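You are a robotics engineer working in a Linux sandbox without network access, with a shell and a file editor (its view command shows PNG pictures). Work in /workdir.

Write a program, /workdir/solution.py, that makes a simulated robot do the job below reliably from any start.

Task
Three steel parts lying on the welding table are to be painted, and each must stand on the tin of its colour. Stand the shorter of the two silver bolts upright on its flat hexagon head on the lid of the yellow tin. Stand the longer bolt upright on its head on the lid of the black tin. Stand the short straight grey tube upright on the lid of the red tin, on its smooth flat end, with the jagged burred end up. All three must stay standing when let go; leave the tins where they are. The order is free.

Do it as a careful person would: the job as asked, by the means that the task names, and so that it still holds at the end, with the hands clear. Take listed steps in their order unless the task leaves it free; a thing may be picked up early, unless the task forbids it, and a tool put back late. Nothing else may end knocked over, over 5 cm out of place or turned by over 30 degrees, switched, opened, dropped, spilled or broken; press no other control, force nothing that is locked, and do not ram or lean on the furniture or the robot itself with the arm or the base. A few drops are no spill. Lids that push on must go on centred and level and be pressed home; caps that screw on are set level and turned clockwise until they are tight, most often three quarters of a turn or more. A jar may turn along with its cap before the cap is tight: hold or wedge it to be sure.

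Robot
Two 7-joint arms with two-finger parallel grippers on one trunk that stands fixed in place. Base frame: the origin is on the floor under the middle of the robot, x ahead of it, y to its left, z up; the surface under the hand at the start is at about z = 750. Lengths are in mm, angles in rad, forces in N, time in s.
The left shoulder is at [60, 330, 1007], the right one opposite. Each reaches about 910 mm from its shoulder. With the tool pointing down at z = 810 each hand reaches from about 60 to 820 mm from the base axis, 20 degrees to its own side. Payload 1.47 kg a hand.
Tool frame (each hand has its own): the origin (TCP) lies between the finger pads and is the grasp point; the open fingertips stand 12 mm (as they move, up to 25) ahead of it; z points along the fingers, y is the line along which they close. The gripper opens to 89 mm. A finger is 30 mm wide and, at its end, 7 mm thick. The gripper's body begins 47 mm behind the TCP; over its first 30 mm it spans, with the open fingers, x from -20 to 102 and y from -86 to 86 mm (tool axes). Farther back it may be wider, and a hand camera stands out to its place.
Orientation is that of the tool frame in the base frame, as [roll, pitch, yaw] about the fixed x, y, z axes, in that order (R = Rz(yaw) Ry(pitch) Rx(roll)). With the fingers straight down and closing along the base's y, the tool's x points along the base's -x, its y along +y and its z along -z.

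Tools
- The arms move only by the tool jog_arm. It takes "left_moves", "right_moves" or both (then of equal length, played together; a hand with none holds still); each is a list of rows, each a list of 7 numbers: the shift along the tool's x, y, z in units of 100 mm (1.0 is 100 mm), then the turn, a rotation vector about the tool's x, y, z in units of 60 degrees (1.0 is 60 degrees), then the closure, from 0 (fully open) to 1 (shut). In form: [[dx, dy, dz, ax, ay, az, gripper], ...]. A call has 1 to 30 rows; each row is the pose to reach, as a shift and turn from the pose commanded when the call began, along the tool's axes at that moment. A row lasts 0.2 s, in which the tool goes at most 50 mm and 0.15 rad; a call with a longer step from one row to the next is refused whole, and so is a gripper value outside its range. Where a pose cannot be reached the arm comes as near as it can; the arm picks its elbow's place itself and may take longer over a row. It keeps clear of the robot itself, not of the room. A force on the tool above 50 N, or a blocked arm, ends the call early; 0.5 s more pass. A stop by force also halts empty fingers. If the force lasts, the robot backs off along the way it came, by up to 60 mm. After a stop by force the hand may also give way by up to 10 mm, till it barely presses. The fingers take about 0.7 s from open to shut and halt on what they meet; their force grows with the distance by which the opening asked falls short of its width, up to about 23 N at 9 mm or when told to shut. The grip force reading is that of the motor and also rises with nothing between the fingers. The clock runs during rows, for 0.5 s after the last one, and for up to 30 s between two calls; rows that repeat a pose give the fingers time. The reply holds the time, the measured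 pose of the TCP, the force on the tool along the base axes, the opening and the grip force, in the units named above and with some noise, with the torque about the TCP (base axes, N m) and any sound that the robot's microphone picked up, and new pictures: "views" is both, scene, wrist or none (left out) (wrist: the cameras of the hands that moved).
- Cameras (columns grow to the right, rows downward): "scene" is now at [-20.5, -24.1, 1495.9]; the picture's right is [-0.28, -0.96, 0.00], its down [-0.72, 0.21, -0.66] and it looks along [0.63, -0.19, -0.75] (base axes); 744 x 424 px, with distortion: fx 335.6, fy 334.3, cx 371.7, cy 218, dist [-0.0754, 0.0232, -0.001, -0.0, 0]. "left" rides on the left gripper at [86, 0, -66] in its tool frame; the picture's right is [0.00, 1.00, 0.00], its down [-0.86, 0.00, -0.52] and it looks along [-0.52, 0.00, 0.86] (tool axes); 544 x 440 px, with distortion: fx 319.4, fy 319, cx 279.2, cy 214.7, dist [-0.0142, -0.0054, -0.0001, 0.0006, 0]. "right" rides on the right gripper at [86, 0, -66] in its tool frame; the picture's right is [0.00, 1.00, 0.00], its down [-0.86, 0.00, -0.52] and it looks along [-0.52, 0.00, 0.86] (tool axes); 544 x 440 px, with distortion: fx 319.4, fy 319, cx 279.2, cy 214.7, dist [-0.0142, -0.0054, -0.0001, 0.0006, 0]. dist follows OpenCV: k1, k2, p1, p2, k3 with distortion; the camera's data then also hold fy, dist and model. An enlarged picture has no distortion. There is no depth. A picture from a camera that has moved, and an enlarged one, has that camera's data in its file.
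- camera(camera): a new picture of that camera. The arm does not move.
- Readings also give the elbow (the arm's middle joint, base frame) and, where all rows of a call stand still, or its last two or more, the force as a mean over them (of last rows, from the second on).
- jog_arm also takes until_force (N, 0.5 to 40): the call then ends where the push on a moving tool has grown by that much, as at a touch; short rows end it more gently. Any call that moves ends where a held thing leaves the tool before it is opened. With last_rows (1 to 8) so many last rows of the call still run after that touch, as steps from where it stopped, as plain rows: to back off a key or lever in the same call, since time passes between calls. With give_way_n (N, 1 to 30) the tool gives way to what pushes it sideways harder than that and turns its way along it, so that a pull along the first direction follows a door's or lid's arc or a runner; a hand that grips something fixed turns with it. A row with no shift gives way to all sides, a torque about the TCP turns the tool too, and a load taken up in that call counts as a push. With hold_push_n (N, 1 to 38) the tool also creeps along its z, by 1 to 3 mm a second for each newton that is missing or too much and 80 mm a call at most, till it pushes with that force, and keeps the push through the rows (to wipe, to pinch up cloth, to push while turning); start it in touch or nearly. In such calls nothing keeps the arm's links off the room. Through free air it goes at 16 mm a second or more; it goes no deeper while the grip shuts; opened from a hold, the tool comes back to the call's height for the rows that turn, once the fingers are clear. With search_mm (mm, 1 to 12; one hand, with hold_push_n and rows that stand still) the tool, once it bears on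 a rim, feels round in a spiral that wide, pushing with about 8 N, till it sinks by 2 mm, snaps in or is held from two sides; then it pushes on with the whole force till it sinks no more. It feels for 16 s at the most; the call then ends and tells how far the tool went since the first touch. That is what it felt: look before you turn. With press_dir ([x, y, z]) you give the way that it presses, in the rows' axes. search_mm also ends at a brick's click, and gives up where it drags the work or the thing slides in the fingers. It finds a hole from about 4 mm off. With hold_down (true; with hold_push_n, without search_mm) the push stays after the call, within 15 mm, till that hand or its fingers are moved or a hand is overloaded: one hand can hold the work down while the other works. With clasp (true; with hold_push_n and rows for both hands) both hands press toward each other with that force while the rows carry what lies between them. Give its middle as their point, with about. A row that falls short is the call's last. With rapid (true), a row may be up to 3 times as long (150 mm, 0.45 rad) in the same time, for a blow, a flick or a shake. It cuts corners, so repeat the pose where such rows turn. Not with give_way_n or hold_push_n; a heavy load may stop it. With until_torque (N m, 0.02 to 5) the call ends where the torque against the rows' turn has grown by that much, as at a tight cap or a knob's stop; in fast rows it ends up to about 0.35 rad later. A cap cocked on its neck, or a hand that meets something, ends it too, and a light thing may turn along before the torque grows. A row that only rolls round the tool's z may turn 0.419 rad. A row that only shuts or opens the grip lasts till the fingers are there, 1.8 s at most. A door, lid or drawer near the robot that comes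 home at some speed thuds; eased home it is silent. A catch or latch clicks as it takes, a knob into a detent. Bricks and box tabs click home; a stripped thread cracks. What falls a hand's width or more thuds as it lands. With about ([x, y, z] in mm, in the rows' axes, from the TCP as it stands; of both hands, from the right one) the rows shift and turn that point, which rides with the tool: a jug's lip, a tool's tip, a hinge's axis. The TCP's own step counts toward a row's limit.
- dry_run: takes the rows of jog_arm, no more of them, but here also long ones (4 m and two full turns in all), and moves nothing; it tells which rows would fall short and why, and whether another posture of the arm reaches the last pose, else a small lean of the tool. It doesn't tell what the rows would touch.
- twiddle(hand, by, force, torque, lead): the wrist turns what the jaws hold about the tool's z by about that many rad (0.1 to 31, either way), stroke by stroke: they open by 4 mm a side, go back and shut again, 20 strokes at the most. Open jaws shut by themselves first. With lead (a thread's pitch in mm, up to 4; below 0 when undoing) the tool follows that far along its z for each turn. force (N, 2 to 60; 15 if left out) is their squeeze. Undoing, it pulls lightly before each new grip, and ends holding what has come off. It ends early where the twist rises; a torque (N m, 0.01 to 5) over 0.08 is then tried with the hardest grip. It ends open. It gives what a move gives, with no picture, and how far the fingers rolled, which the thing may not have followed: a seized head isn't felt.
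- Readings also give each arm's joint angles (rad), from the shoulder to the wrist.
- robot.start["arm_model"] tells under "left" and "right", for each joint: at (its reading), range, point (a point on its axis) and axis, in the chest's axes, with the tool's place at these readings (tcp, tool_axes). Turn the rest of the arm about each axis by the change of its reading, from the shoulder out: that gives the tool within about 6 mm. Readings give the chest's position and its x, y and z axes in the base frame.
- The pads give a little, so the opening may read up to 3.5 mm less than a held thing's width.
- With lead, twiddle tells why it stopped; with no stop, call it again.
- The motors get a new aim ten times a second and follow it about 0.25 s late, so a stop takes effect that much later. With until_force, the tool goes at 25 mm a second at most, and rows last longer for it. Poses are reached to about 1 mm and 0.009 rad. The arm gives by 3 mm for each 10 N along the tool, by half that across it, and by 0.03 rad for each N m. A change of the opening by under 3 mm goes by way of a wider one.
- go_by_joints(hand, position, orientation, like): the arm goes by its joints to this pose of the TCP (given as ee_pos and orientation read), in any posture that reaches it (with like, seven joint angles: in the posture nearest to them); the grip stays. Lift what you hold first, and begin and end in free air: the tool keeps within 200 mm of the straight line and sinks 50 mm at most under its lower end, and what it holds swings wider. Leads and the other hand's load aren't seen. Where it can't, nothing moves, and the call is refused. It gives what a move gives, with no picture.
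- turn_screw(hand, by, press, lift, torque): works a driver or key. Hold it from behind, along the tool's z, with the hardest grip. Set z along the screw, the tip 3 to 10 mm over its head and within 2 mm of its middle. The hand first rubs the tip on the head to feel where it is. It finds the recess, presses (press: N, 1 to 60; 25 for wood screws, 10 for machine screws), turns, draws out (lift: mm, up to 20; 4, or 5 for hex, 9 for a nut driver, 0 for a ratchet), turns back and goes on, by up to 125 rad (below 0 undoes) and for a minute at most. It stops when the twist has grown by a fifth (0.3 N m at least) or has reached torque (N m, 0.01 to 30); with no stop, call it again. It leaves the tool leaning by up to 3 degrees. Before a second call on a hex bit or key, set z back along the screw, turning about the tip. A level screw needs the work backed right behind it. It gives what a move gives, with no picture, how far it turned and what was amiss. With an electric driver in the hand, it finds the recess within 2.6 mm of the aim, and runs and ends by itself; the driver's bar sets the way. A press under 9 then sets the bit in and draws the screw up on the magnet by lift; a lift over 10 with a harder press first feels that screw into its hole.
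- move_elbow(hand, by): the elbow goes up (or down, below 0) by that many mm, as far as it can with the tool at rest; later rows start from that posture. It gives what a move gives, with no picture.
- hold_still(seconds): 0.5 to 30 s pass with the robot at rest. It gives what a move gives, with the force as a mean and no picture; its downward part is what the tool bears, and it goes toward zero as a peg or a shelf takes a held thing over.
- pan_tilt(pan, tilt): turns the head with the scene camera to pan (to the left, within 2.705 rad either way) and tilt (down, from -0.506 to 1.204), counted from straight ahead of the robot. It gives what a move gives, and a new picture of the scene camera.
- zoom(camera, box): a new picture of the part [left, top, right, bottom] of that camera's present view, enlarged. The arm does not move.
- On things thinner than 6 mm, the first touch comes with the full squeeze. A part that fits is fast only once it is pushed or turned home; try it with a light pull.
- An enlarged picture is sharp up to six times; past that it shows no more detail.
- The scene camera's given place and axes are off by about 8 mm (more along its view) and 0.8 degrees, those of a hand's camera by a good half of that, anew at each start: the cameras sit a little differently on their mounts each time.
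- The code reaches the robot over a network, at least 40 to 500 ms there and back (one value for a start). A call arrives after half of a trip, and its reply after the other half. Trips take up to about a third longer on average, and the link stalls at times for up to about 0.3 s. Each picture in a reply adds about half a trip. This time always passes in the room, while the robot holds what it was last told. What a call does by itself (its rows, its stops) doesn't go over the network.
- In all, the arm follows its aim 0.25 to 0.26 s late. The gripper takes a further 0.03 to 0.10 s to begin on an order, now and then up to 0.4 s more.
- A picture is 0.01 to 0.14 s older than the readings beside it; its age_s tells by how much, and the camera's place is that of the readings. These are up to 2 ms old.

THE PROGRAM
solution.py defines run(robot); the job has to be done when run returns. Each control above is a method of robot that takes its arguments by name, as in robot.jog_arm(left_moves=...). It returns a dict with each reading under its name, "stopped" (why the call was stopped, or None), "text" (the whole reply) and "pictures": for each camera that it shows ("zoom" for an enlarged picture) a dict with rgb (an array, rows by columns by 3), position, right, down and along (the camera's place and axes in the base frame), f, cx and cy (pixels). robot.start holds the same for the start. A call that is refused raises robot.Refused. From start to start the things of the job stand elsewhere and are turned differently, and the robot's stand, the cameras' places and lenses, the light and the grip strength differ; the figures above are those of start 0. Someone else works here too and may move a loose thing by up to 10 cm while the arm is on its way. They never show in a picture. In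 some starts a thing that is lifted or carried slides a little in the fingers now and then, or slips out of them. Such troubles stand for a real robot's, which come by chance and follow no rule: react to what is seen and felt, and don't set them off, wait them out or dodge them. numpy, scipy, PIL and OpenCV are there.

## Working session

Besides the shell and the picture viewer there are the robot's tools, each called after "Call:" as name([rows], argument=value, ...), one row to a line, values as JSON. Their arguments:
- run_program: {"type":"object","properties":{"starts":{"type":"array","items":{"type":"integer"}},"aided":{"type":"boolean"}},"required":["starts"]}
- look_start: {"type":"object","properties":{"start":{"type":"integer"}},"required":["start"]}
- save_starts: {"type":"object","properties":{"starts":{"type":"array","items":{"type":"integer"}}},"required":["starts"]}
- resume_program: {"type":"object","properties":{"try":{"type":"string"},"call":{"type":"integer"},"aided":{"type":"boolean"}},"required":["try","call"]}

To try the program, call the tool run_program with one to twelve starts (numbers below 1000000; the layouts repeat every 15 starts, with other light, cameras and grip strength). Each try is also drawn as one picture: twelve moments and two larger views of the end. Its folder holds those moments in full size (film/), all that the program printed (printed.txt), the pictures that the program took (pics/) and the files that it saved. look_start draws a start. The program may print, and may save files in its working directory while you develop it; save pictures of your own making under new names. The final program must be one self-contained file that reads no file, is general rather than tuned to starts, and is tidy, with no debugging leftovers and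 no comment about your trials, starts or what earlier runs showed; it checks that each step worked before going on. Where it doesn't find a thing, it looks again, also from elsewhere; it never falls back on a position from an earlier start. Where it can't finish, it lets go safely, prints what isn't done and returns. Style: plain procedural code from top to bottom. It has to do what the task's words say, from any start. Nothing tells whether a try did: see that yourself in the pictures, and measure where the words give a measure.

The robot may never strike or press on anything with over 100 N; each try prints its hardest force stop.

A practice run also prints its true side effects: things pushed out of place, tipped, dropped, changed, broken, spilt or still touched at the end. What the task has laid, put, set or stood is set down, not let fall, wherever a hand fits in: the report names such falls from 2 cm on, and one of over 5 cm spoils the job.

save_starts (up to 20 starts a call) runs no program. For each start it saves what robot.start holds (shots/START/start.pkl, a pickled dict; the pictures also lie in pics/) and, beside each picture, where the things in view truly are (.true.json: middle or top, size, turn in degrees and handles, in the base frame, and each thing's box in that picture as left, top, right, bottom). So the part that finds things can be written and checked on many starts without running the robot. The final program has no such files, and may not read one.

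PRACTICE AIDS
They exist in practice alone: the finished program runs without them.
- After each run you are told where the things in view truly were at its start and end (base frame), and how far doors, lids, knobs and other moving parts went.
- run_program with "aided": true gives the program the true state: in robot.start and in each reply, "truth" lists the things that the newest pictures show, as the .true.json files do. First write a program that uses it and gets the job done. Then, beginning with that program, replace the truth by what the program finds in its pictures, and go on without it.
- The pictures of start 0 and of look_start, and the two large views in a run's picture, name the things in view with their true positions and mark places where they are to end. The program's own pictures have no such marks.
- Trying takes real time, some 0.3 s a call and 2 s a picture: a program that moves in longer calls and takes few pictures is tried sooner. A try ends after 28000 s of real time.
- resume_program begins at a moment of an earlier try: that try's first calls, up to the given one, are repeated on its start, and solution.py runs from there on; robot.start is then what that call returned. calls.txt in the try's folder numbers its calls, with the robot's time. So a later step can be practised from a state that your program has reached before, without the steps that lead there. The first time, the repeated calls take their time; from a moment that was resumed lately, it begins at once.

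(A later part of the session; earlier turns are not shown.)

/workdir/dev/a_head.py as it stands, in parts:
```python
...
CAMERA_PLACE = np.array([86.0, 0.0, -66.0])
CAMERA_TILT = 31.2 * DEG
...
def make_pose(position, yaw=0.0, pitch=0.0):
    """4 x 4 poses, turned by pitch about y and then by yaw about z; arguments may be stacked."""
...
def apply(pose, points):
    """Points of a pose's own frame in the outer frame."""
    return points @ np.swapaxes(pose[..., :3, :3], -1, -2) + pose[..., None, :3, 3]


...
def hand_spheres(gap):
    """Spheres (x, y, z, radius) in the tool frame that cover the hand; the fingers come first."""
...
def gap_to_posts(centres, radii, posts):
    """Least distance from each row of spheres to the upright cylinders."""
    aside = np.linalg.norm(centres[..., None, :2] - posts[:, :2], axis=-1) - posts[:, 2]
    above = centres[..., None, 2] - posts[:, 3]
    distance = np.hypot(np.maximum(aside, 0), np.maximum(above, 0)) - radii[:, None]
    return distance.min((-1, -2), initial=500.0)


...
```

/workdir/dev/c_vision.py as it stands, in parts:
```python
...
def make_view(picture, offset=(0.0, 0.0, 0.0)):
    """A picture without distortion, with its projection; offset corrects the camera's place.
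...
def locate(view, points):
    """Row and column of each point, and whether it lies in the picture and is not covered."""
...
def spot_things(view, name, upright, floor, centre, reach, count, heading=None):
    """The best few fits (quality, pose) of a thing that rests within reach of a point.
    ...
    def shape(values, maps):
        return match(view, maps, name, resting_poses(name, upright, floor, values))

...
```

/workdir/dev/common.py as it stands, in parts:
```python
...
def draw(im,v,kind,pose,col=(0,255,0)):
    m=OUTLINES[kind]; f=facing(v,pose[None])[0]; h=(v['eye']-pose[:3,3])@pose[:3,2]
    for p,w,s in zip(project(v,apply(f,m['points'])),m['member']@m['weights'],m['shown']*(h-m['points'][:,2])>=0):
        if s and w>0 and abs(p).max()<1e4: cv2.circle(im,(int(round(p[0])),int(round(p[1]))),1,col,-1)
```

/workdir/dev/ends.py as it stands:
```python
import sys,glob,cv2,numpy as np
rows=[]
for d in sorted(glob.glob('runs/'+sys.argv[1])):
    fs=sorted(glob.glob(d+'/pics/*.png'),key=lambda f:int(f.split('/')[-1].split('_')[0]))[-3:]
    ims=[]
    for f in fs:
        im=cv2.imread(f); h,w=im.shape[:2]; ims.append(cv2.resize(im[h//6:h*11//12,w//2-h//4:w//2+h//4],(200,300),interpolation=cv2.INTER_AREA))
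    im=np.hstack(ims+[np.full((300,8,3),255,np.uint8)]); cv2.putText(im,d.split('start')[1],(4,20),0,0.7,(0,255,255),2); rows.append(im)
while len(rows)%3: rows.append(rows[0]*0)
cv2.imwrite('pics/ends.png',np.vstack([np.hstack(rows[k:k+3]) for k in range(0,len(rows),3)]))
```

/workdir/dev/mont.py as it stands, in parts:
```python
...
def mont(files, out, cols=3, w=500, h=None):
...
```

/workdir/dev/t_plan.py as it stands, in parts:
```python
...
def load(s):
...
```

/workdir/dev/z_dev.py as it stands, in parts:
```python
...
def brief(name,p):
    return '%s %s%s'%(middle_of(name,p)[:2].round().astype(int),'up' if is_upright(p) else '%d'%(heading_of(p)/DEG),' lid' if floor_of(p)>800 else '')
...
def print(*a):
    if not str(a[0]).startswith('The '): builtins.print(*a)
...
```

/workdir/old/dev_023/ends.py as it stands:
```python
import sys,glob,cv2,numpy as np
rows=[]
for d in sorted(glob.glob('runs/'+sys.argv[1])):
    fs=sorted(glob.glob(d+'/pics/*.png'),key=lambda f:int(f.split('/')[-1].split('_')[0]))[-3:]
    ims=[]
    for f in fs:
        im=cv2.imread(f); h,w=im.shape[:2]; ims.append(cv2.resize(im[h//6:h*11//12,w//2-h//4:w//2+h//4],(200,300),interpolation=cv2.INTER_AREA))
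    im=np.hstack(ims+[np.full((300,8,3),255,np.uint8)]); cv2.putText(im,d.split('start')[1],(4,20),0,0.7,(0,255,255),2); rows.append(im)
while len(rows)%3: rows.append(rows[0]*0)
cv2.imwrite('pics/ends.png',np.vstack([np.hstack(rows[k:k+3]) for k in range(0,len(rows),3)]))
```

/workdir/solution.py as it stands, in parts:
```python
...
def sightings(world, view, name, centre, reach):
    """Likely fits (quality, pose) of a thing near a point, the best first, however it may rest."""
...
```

View /workdir/pics/m.png

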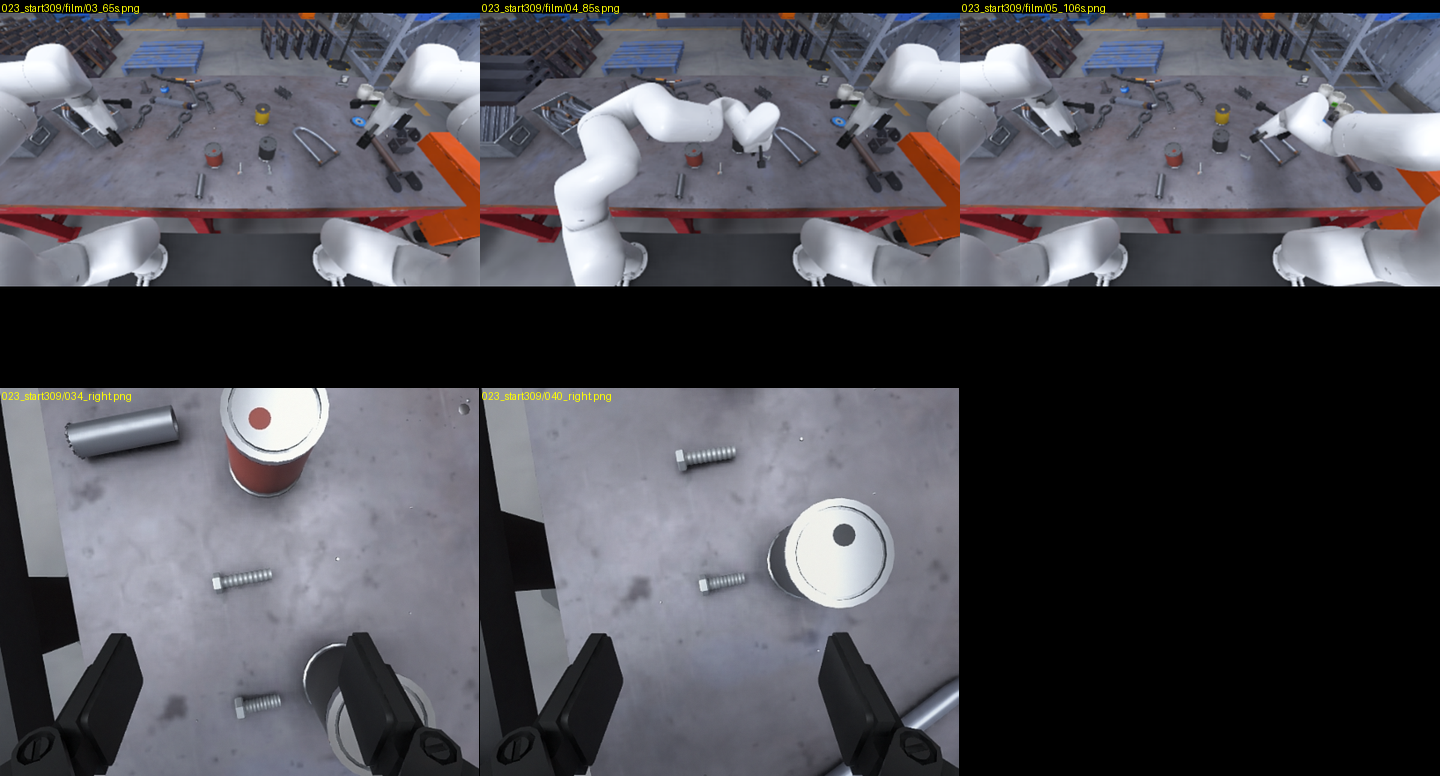

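```bash
cd /workdir; cat > /tmp/c.py <<'E'
exec(open('dev/common.py').read())
import json
d='runs/023_start309'; ims=[]
for n in ('048_left','054_left'):
    f=d+'/pics/'+n+'.png'
    j=json.load(open(f[:-3]+'json')); j['rgb']=cv2.imread(f)[...,::-1]; j['position']=np.array(j['position'])
    v=make_view(j)
    c,s=np.cos(CAMERA_TILT),np.sin(CAMERA_TILT)
    T=np.eye(4); T[:3,:3]=v['axes'].T@np.array([[0,1,0],[-c,0,-s],[-s,0,c]]); T[:3,3]=j['position']-T[:3,:3]@CAMERA_PLACE
    sp=hand_spheres(40)
    print(n,'tcp',T[:3,3].round(),'z',T[:3,2],'x',T[:3,0],'gap to old tin place',gap_to_posts(apply(T,sp[:,:3]),sp[:,3],np.array([[551,-133,43,850.]])).round())
    im=v['rgb'].copy(); draw(im,v,'black tin',make_pose([551,-133,750])); draw(im,v,'black tin',make_pose([603,-102,750]),(255,0,0)); ims.append(im)
for n in ('03_65s','04_85s'):
    im=cv2.imread(d+'/film/'+n+'.png')[...,::-1]; h,w=im.shape[:2]; ims.append(np.ascontiguousarray(im[int(h*.3):int(h*.68),int(w*.42):int(w*.68)]))
mont(ims,'pics/m.png',4,400)
E
python3 /tmp/c.py
```

```text
048_left tcp [ 461. -142.  839.] z [ 0.26 -0.   -0.97] x [-0.97 -0.   -0.26] gap to old tin place 27.0
054_left tcp [ 464. -140.  778.] z [ 0.26 -0.   -0.97] x [-0.97  0.   -0.26] gap to old tin place 25.0
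```

View /workdir/pics/m.png

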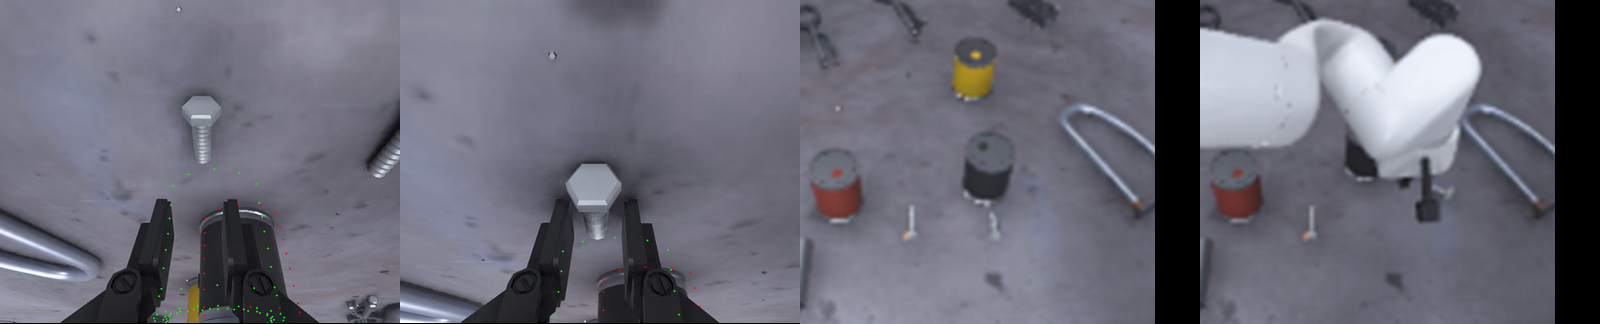

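Call:
run_program(starts=[319,320,321,5002,5004,5007,5010,5014])

```text
start 319: the program ran to its end; ended at 476 s after 244 calls; force stops 0; side effects: none; picture: runs/024_start319/film.png
truly, at the start (base frame, mm): 40 mm hex bolt middle [604.0, -140.0, 759.0], turned -90.0 degrees; yellow enamel tin middle [898.0, -158.0, 800.0], turned -23.0 degrees; 55 mm hex bolt middle [612.0, 0.0, 759.0], turned -90.0 degrees; black enamel tin middle [803.0, 201.0, 800.0], turned -174.0 degrees; tube stub middle [515.0, 180.0, 767.0], turned -90.0 degrees; primer tin middle [672.0, 160.0, 800.0], turned 132.0 degrees
truly, at the end (base frame, mm): 40 mm hex bolt middle [897.0, -157.0, 874.0], turned -92.0 degrees; yellow enamel tin middle [898.0, -158.0, 800.0], turned -23.0 degrees; 55 mm hex bolt middle [802.0, 198.0, 882.0], turned -164.0 degrees; black enamel tin middle [803.0, 201.0, 800.0], turned -174.0 degrees; tube stub middle [672.0, 159.0, 905.0], turned 102.0 degrees; primer tin middle [672.0, 160.0, 800.0], turned 132.0 degrees
truly, parts that move: locking pliers lever turns from 0 (shut) to 30 (open) degrees: 0 at the start, 0 to 0 on the way, 0 at the end; locking pliers lever turns from 0 (shut) to 30 (open) degrees: 0 at the start, 0 to 0 on the way, 0 at the end; locking pliers lever turns from 0 (shut) to 30 (open) degrees: 0 at the start, 0 to 0 on the way, 0 at the end
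The short bolt could not be taken where it was seen; looking again.
The long bolt slipped out of the fingers; looking for it.
The long bolt slipped out of the fingers; looking for it.
The tube slipped out of the fingers; looking for it.

start 320: the program ran to its end; ended at 250 s after 158 calls; force stops 0; side effects: none; picture: runs/024_start320/film.png
truly, at the start (base frame, mm): 40 mm hex bolt middle [554.0, -140.0, 759.0], turned -90.0 degrees; yellow enamel tin middle [790.0, -134.0, 800.0], turned 37.0 degrees; 55 mm hex bolt middle [562.0, 0.0, 759.0], turned -90.0 degrees; black enamel tin middle [620.0, 171.0, 800.0], turned -46.0 degrees; tube stub middle [465.0, 180.0, 767.0], turned -90.0 degrees; primer tin middle [749.0, 147.0, 800.0], turned 165.0 degrees; locking pliers middle [870.0, 357.0, 758.0], turned 167.0 degrees; locking pliers lever middle [890.0, 359.0, 758.0], turned to 0.0 degrees (shut 0.0, open 30.0)
truly, at the end (base frame, mm): 40 mm hex bolt middle [791.0, -136.0, 874.0], turned -135.0 degrees; yellow enamel tin middle [790.0, -134.0, 800.0], turned 37.0 degrees; 55 mm hex bolt middle [622.0, 171.0, 882.0], turned -78.0 degrees; black enamel tin middle [620.0, 171.0, 800.0], turned -46.0 degrees; tube stub middle [752.0, 149.0, 905.0], turned 176.0 degrees; primer tin middle [749.0, 147.0, 800.0], turned 165.0 degrees
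truly, parts that move: locking pliers lever turns from 0 (shut) to 30 (open) degrees: 0 at the start, 0 to 0 on the way, 0 at the end; locking pliers lever turns from 0 (shut) to 30 (open) degrees: 0 at the start, 0 to 0 on the way, 0 at the end; locking pliers lever turns from 0 (shut) to 30 (open) degrees: 0 at the start, 0 to 0 on the way, 0 at the end

start 321: the program ran to its end; ended at 315 s after 163 calls; force stops 0; side effects: none; picture: runs/024_start321/film.png
truly, at the start (base frame, mm): 40 mm hex bolt middle [554.0, -190.0, 759.0], turned -90.0 degrees; yellow enamel tin middle [697.0, -152.0, 800.0], turned -17.0 degrees; 55 mm hex bolt middle [562.0, -50.0, 759.0], turned -90.0 degrees; black enamel tin middle [839.0, -59.0, 800.0], turned -50.0 degrees; tube stub middle [465.0, 130.0, 767.0], turned -90.0 degrees; primer tin middle [662.0, 387.0, 800.0], turned 76.0 degrees
truly, at the end (base frame, mm): 40 mm hex bolt middle [695.0, -150.0, 874.0], turned -141.0 degrees; yellow enamel tin middle [697.0, -152.0, 800.0], turned -17.0 degrees; 55 mm hex bolt middle [838.0, -59.0, 882.0], turned -94.0 degrees; black enamel tin middle [839.0, -59.0, 800.0], turned -50.0 degrees; tube stub middle [663.0, 389.0, 905.0], turned 64.0 degrees; primer tin middle [662.0, 387.0, 800.0], turned 76.0 degrees
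truly, parts that move: locking pliers lever turns from 0 (shut) to 30 (open) degrees: 0 at the start, 0 to 0 on the way, 0 at the end; locking pliers lever turns from 0 (shut) to 30 (open) degrees: 0 at the start, 0 to 0 on the way, 0 at the end; locking pliers lever turns from 0 (shut) to 30 (open) degrees: 0 at the start, 0 to 0 on the way, 0 at the end; locking pliers lever turns from 0 (shut) to 30 (open) degrees: 0 at the start, 0 to 0 on the way, 0 at the end; tube tote handle turns from 0 (shut) to 95 (open) degrees: 0 at the start, 0 to 0 on the way, 0 at the end; locking pliers lever turns from 0 (shut) to 30 (open) degrees: 0 at the start, 0 to 0 on the way, 0 at the end

start 5002: the program ran to its end; ended at 676 s after 413 calls; force stops 0; side effects: none; picture: runs/024_start5002/film.png
truly, at the start (base frame, mm): 40 mm hex bolt middle [554.0, -140.0, 759.0], turned -90.0 degrees; yellow enamel tin middle [873.0, -89.0, 800.0], turned -155.0 degrees; 55 mm hex bolt middle [562.0, 0.0, 759.0], turned -90.0 degrees; black enamel tin middle [686.0, 162.0, 800.0], turned 81.0 degrees; tube stub middle [465.0, 180.0, 767.0], turned -90.0 degrees; primer tin middle [658.0, 291.0, 800.0], turned -11.0 degrees
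truly, at the end (base frame, mm): 40 mm hex bolt middle [875.0, -90.0, 874.0], turned -94.0 degrees; yellow enamel tin middle [873.0, -89.0, 800.0], turned -155.0 degrees; 55 mm hex bolt middle [687.0, 161.0, 882.0], turned 54.0 degrees; black enamel tin middle [686.0, 162.0, 800.0], turned 81.0 degrees; tube stub middle [660.0, 290.0, 905.0], turned 152.0 degrees; primer tin middle [658.0, 291.0, 800.0], turned -11.0 degrees
truly, parts that move: locking pliers lever turns from 0 (shut) to 30 (open) degrees: 0 at the start, 0 to 0 on the way, 0 at the end
The short bolt could not be taken where it was seen; looking again.
The short bolt slipped out of the fingers; looking for it.
The short bolt slipped out of the fingers; looking for it.
The long bolt slipped out of the fingers; looking for it.
The long bolt slipped out of the fingers; looking for it.
The long bolt could not be set down as planned.
The long bolt could not be set down as planned.
The long bolt slipped out of the fingers; looking for it.
The long bolt slipped out of the fingers; looking for it.
The long bolt slipped out of the fingers; looking for it.
The tube slipped out of the fingers; looking for it.

start 5004: the program ran to its end; ended at 338 s after 162 calls; force stops 0; side effects: none; picture: runs/024_start5004/film.png
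truly, at the start (base frame, mm): 40 mm hex bolt middle [454.0, -140.0, 759.0], turned -90.0 degrees; yellow enamel tin middle [816.0, -127.0, 800.0], turned 145.0 degrees; 55 mm hex bolt middle [462.0, 0.0, 759.0], turned -90.0 degrees; black enamel tin middle [551.0, -133.0, 800.0], turned 33.0 degrees; tube stub middle [365.0, 180.0, 767.0], turned -90.0 degrees; primer tin middle [512.0, 128.0, 800.0], turned 173.0 degrees; tube handle middle [633.0, -386.0, 764.0], turned -148.0 degrees
truly, at the end (base frame, mm): 40 mm hex bolt middle [814.0, -125.0, 874.0], turned -102.0 degrees; yellow enamel tin middle [816.0, -127.0, 800.0], turned 145.0 degrees; 55 mm hex bolt middle [579.0, -190.0, 882.0], turned -174.0 degrees; black enamel tin middle [577.0, -191.0, 800.0], turned 35.0 degrees; tube stub middle [512.0, 125.0, 905.0], turned -121.0 degrees; primer tin middle [512.0, 128.0, 800.0], turned 173.0 degrees; tube handle middle [633.0, -386.0, 764.0], turned -148.0 degrees
truly, parts that move: locking pliers lever turns from 0 (shut) to 30 (open) degrees: 0 at the start, 0 to 0 on the way, 0 at the end

start 5007: the program ran to its end; ended at 331 s after 209 calls; force stops 0; side effects: none; picture: runs/024_start5007/film.png
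truly, at the start (base frame, mm): 40 mm hex bolt middle [404.0, -90.0, 759.0], turned -90.0 degrees; yellow enamel tin middle [613.0, -114.0, 800.0], turned 60.0 degrees; 55 mm hex bolt middle [412.0, 50.0, 759.0], turned -90.0 degrees; black enamel tin middle [780.0, -53.0, 800.0], turned 11.0 degrees; tube stub middle [315.0, 230.0, 767.0], turned -90.0 degrees; primer tin middle [647.0, 279.0, 800.0], turned 92.0 degrees; tube handle middle [583.0, -336.0, 764.0], turned -148.0 degrees
truly, at the end (base frame, mm): 40 mm hex bolt middle [613.0, -114.0, 874.0], turned -57.0 degrees; yellow enamel tin middle [613.0, -114.0, 800.0], turned 60.0 degrees; 55 mm hex bolt middle [778.0, -55.0, 882.0], turned -126.0 degrees; black enamel tin middle [780.0, -53.0, 800.0], turned 11.0 degrees; tube stub middle [648.0, 279.0, 905.0], turned -26.0 degrees; primer tin middle [647.0, 279.0, 800.0], turned 92.0 degrees; tube handle middle [583.0, -336.0, 764.0], turned -148.0 degrees; clevis arm middle [452.0, -705.0, 777.0], turned -86.0 degrees
truly, parts that move: locking pliers lever turns from 0 (shut) to 30 (open) degrees: 0 at the start, 0 to 0 on the way, 0 at the end; locking pliers lever turns from 0 (shut) to 30 (open) degrees: 0 at the start, 0 to 0 on the way, 0 at the end; locking pliers lever turns from 0 (shut) to 30 (open) degrees: 0 at the start, 0 to 0 on the way, 0 at the end
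The tube slipped out of the fingers; looking for it.
The tube slipped out of the fingers; looking for it.
The short bolt could not be taken where it was seen; looking again.

start 5010: the program ran to its end; ended at 352 s after 187 calls; force stops 0; side effects: none; picture: runs/024_start5010/film.png
truly, at the start (base frame, mm): 40 mm hex bolt middle [554.0, -140.0, 759.0], turned -90.0 degrees; yellow enamel tin middle [862.0, -101.0, 800.0], turned 73.0 degrees; 55 mm hex bolt middle [562.0, 0.0, 759.0], turned -90.0 degrees; black enamel tin middle [681.0, -37.0, 800.0], turned -67.0 degrees; tube stub middle [465.0, 180.0, 767.0], turned -90.0 degrees; primer tin middle [765.0, 207.0, 800.0], turned 167.0 degrees; tube handle middle [733.0, -386.0, 764.0], turned -148.0 degrees
truly, at the end (base frame, mm): 40 mm hex bolt middle [862.0, -100.0, 874.0], turned -45.0 degrees; yellow enamel tin middle [862.0, -101.0, 800.0], turned 73.0 degrees; 55 mm hex bolt middle [681.0, -38.0, 882.0], turned -54.0 degrees; black enamel tin middle [681.0, -37.0, 800.0], turned -67.0 degrees; tube stub middle [765.0, 209.0, 905.0], turned 38.0 degrees; primer tin middle [765.0, 207.0, 800.0], turned 167.0 degrees
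truly, parts that move: locking pliers lever turns from 0 (shut) to 30 (open) degrees: 0 at the start, 0 to 0 on the way, 0 at the end; locking pliers lever turns from 0 (shut) to 30 (open) degrees: 0 at the start, 0 to 0 on the way, 0 at the end; locking pliers lever turns from 0 (shut) to 30 (open) degrees: 0 at the start, 0 to 0 on the way, 0 at the end
The tube slipped out of the fingers; looking for it.

start 5014: the program ran to its end; ended at 263 s after 159 calls; force stops 0; side effects: none; picture: runs/024_start5014/film.png
truly, at the start (base frame, mm): 40 mm hex bolt middle [604.0, -140.0, 759.0], turned -90.0 degrees; yellow enamel tin middle [898.0, -158.0, 800.0], turned -23.0 degrees; 55 mm hex bolt middle [612.0, 0.0, 759.0], turned -90.0 degrees; black enamel tin middle [803.0, 201.0, 800.0], turned -174.0 degrees; tube stub middle [515.0, 180.0, 767.0], turned -90.0 degrees; primer tin middle [672.0, 160.0, 800.0], turned 132.0 degrees
truly, at the end (base frame, mm): 40 mm hex bolt middle [899.0, -158.0, 874.0], turned -94.0 degrees; yellow enamel tin middle [898.0, -158.0, 800.0], turned -23.0 degrees; 55 mm hex bolt middle [803.0, 200.0, 882.0], turned -150.0 degrees; black enamel tin middle [803.0, 201.0, 800.0], turned -174.0 degrees; tube stub middle [673.0, 157.0, 905.0], turned 48.0 degrees; primer tin middle [672.0, 160.0, 800.0], turned 132.0 degrees
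truly, parts that move: locking pliers lever turns from 0 (shut) to 30 (open) degrees: 0 at the start, 0 to 0 on the way, 0 at the end
```

```bash
cd /workdir; cat > /tmp/c.py <<'E'
exec(open('dev/common.py').read())
import json
def load(f):
    j=json.load(open(f[:-3]+'json')); j['rgb']=cv2.imread(f)[...,::-1]; j['position']=np.array(j['position']); v=make_view(j)
    c,s=np.cos(CAMERA_TILT),np.sin(CAMERA_TILT)
    T=np.eye(4); T[:3,:3]=v['axes'].T@np.array([[0,1,0],[-c,0,-s],[-s,0,c]]); T[:3,3]=j['position']-T[:3,:3]@CAMERA_PLACE
    return v,T
d='runs/024_start5004'
for f in sorted(glob.glob(d+'/pics/0[2-7]*.png')):
    v,T=load(f); out=[]
    for c in ([551,-133],[577,-191]):
        if not locate(v,np.array([[*c,850.]]))[2][0]: out.append(None); continue
        out.append(round(spot_things(v,'black tin',True,750,np.array(c,float),16,1)[0][0],2))
    print(f.split('/')[-1][:-4],out,'' if 'zoom' in f else T[:3,3].round(),end='; ')
print('\n')
d='runs/024_start5002'; fs=sorted(glob.glob(d+'/pics/*.png'))
for f,g in zip(fs,fs[1:]):
    n=int(f.split('/')[-1][:3])
    if ('left' in f or 'right' in f) and not ('zoom' in g and int(g.split('/')[-1][:3])==n+1) and n>180:
        v,T=load(f); print(f.split('/')[-1][:-4],T[:3,3].round(),T[:3,2])
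E
python3 /tmp/c.py
```

```text
020_left [None, None] [405.  85. 968.]; 021_zoom [None, None] ; 023_zoom [0.51, 0.07] ; 024_zoom [None, None] ; 028_left [None, None] [360. 213. 965.]; 029_zoom [None, None] ; 031_zoom [0.52, 0.07] ; 034_right [0.38, None] [458. -40. 958.]; 035_zoom [None, None] ; 037_zoom [0.52, 0.08] ; 041_right [0.53, 0.14] [ 452. -177.  957.]; 042_zoom [None, None] ; 049_left [0.22, None] [ 464. -139.  838.]; 055_left [None, None] [ 462. -140.  779.]; 069_zoom [None, None] ; 070_zoom [0.1, 0.61] ; 073_right [0.1, 0.64] [463. -56. 969.]; 074_zoom [0.09, 0.76] ; 076_zoom [None, None] ; 078_zoom [None, None] ; 079_zoom [None, None] ; 

192_right [568.  -1. 835.] [-0.07  0.   -1.  ]
198_right [569.  -2. 777.] [-0.07  0.   -1.  ]
221_left [580.   0. 835.] [-0.07 -0.01 -1.  ]
226_left [584.   3. 778.] [-0.07 -0.01 -1.  ]
250_right [571.  -4. 839.] [-0.55  0.2  -0.81]
255_right [573.  -4. 781.] [-0.56  0.18 -0.81]
276_left [568.  -1. 836.] [-0.07  0.02 -1.  ]
281_left [572.  -2. 777.] [-0.06  0.03 -1.  ]
300_left [500. -14. 838.] [ 0.13  0.73 -0.67]
306_left [499.  -9. 779.] [ 0.13  0.73 -0.67]
327_right [528. -48. 839.] [ 0.09  0.74 -0.67]
332_right [527. -47. 780.] [ 0.1   0.74 -0.67]
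354_right [527. -27. 839.] [ 0.07  0.74 -0.67]
360_right [529. -26. 779.] [ 0.07  0.74 -0.67]
382_right [498. -58. 839.] [-0.27  0.69 -0.67]
387_right [497. -59. 779.] [-0.29  0.69 -0.67]
393_right [681. 140. 933.] [ 0.08  0.72 -0.69]
396_right [685. 140. 895.] [ 0.07  0.72 -0.69]
410_left [454. 178. 838.] [ 0.53 -0.   -0.85]
416_left [454. 180. 781.] [ 0.53 -0.   -0.85]
438_left [508. 217. 837.] [ 0.63 -0.29 -0.72]
443_left [506. 220. 779.] [ 0.63 -0.31 -0.72]
447_left [647. 282. 958.] [ 0.63  0.34 -0.7 ]
451_left [648. 284. 920.] [ 0.63  0.34 -0.7 ]
```

```bash
cd /workdir; d=runs/024_start5002; grep -n camera $d/calls.txt | cut -d: -f2 | awk '$1>160 && $1<300 {printf "%s(%s) ",$1,$2}'; echo; ls $d/pics/2[4-8]*.png | xargs -n1 basename | tr '\n' ' '; echo; awk '$1>=215 && $1<=262 {printf "%s %s %s; ",$1,$2,$4}' $d/calls.txt; ls $d/film
```

```text
161(265.9) 166(274.7) 180(294.2) 187(309.0) 192(316.7) 205(334.0) 213(349.4) 218(358.0) 231(375.7) 237(387.0) 242(394.7) 260(427.0) 265(435.1) 278(453.1) 285(466.5) 290(474.2) 
240_right.png 241_zoom.png 243_zoom.png 250_right.png 255_right.png 262_zoom.png 263_zoom.png 264_zoom.png 265_zoom.png 266_zoom.png 269_right.png 270_zoom.png 272_zoom.png 276_left.png 281_left.png 
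215 354.4 jog_arm; 216 356.9 jog_arm; 217 357.8 jog_arm; 218 358.0 camera; 219 360.0 jog_arm; 220 361.3 jog_arm; 221 363.2 jog_arm; 222 364.9 jog_arm; 223 367.9 go_by_joints; 224 368.1 zoom; 225 368.6 zoom; 226 369.1 zoom; 227 369.6 zoom; 228 370.3 zoom; 229 374.0 go_by_joints; 230 375.5 jog_arm; 231 375.7 camera; 232 376.0 zoom; 233 378.3 go_by_joints; 234 378.5 zoom; 235 383.1 go_by_joints; 236 386.8 jog_arm; 237 387.0 camera; 238 388.8 jog_arm; 239 391.3 jog_arm; 240 393.5 jog_arm; 241 394.5 jog_arm; 242 394.7 camera; 243 396.7 jog_arm; 244 397.8 jog_arm; 245 401.2 jog_arm; 246 403.5 jog_arm; 247 407.8 jog_arm; 248 409.7 jog_arm; 249 411.4 jog_arm; 250 413.4 go_by_joints; 251 413.6 zoom; 252 414.1 zoom; 253 414.5 zoom; 254 415.0 zoom; 255 415.7 zoom; 256 416.4 zoom; 257 418.9 jog_arm; 258 423.1 go_by_joints; 259 426.8 jog_arm; 260 427.0 camera; 261 428.8 jog_arm; 262 431.3 jog_arm; 00_0s.png
01_19s.png
02_61s.png
03_88s.png
04_115s.png
05_164s.png
06_206s.png
07_292s.png
08_365s.png
09_457s.png
10_627s.png
11_676s.png
```

```bash
cd /workdir; sed -i '/^d=/,$d' /tmp/c.py; cat >> /tmp/c.py <<'E'
ims=[]
for n in ('049_left','055_left'):
    v,T=load('runs/024_start5004/pics/'+n+'.png'); sp=hand_spheres(40)
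    print(n,T[:3,3].round(),T[:3,2],T[:3,0],gap_to_posts(apply(T,sp[:,:3]),sp[:,3],np.array([[551,-133,43,850.]])).round())
    im=v['rgb'].copy(); draw(im,v,'black tin',make_pose([551,-133,750])); draw(im,v,'black tin',make_pose([577,-191,750]),(255,0,0)); ims.append(im)
for n in ('250_right','276_left'): ims.append(load('runs/024_start5002/pics/'+n+'.png')[0]['rgb'])
mont(ims,'pics/m.png',4,400)
for n in ('241_zoom','270_zoom'):
    q,p=sightings(dict(poses={}),load('runs/024_start5002/pics/'+n+'.png')[0],'long bolt',np.array([565.,0]),56)[0]; print(n,round(q,2),brief('long bolt',p))
E
python3 /tmp/c.py; python3 dev/ends.py '024_*'; python3 -c "
import cv2; a=cv2.imread('pics/ends.png'); cv2.imwrite('pics/ends.png',cv2.resize(a,None,fx=.7,fy=.7,interpolation=cv2.INTER_AREA))"; grep -m1 -A5 "== PLAN" runs/022_start204/log.txt | cut -c1-150; cat runs/02[34]*/printed.txt | sed -E 's/(short|long) bolt|tube/X/' | sort | uniq -c; grep -l slipped runs/02[34]*/printed.txt | wc -l; cmp solution.py runs/023_start307/solution.py && cmp solution.py runs/024_start5014/solution.py && echo same
```

```text
049_left [ 464. -139.  838.] [ 0.26  0.   -0.97] [-0.97  0.   -0.26] 24.0
055_left [ 462. -140.  779.] [ 0.26  0.01 -0.97] [-0.97 -0.   -0.26] 27.0
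241_zoom 0.61 [564  -2] -21
270_zoom 0.6 [564  -3] -19
  62.6 == PLAN short bolt left lay lean -20 w14 cost 5.4 [ 455 -138] 0 -> [403 -60] -100
  62.6 route 90 [ 958. 1070.]
  67.7    . r swing 0.01 [379.6, -429.1, 1071.0] miss 1.1 0.010 gap 89.1 0.1 F [-1.1, -0.1, 0.9] q [-0.29 -0.49 -0.01  2.21  0.    1.42 -1.  ]  
  70.3    . l fingers [380.5, 428.6, 1070.6]  gap 27.5 0.0 F [-0.1, 0.3, 0.2] q [-0.29 -0.49 -0.    2.21 -0.    1.42 -0.99]  
  70.3 route 46 [1071.  910.]
  72.7    . l swing 0.01 [464.3, -138.5, 909.1] miss 0.9 0.005 gap 27.5 0.1 F [-0.3, 1.1, -0.3] q [ 0.92  0.44  0.    1.68 -0.28  0.89 -2.05]  
      2 The X could not be set down as planned.
      5 The X could not be taken where it was seen; looking again.
     27 The X slipped out of the fingers; looking for it.
9
same
```

View /workdir/pics/m.png

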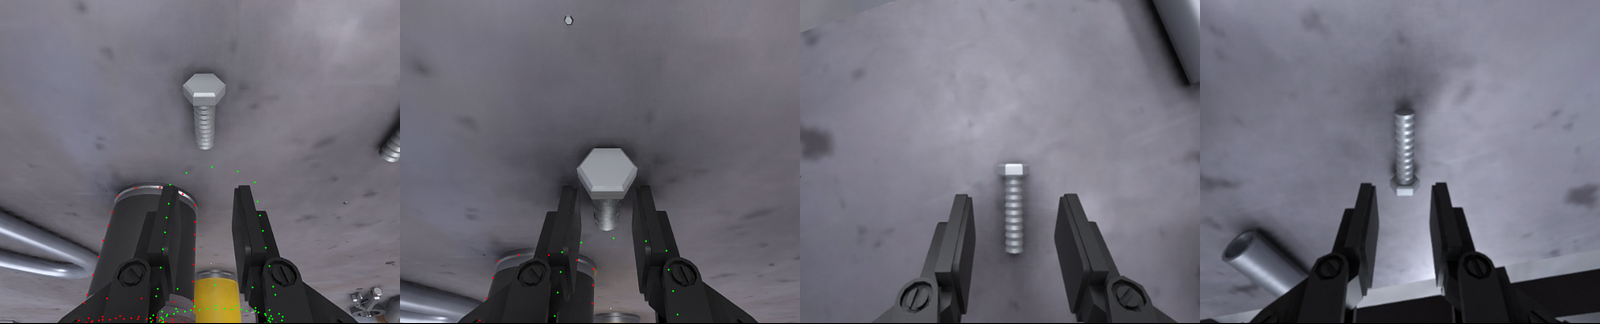

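View /workdir/pics/ends.png

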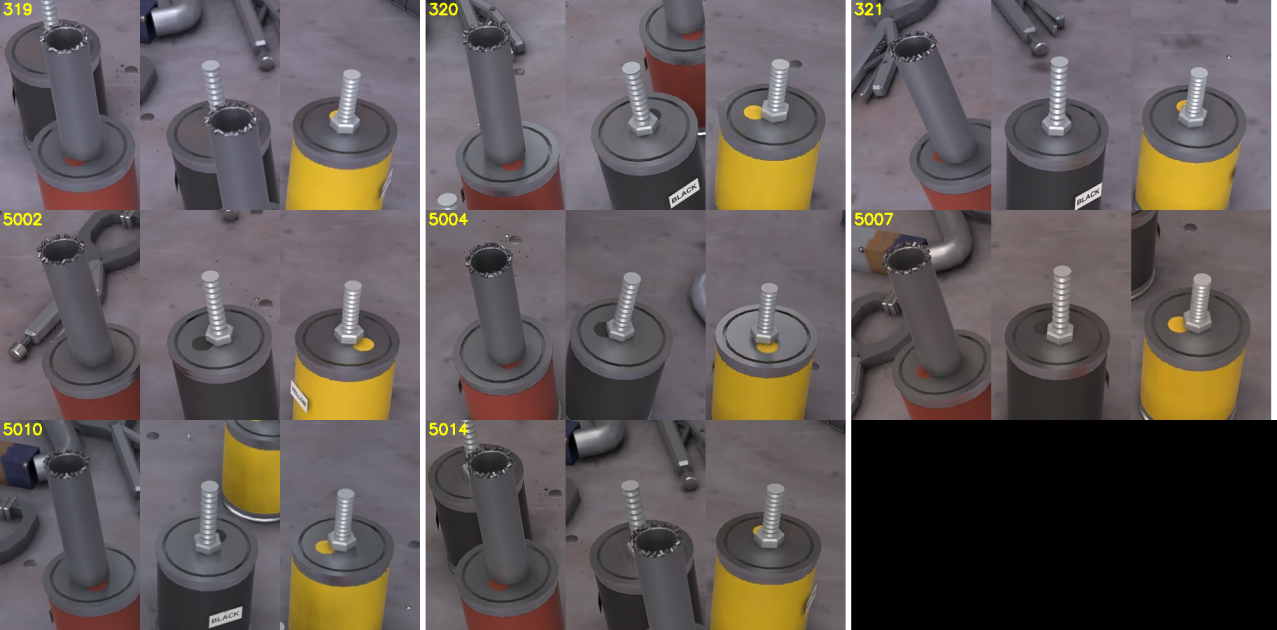

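```bash
cd /workdir && cmp solution.py old/final_023.py && echo identical && python3 -m py_compile solution.py && wc -l solution.py && grep -nE "open\(|truth|imwrite|pickle|\.save\(" solution.py; grep -nE "^(import|from) " solution.py
```

```text
identical
1325 solution.py
7:import itertools
8:from collections import Counter
10:import cv2
11:import numpy as np
12:from scipy.spatial.transform import Rotation
```

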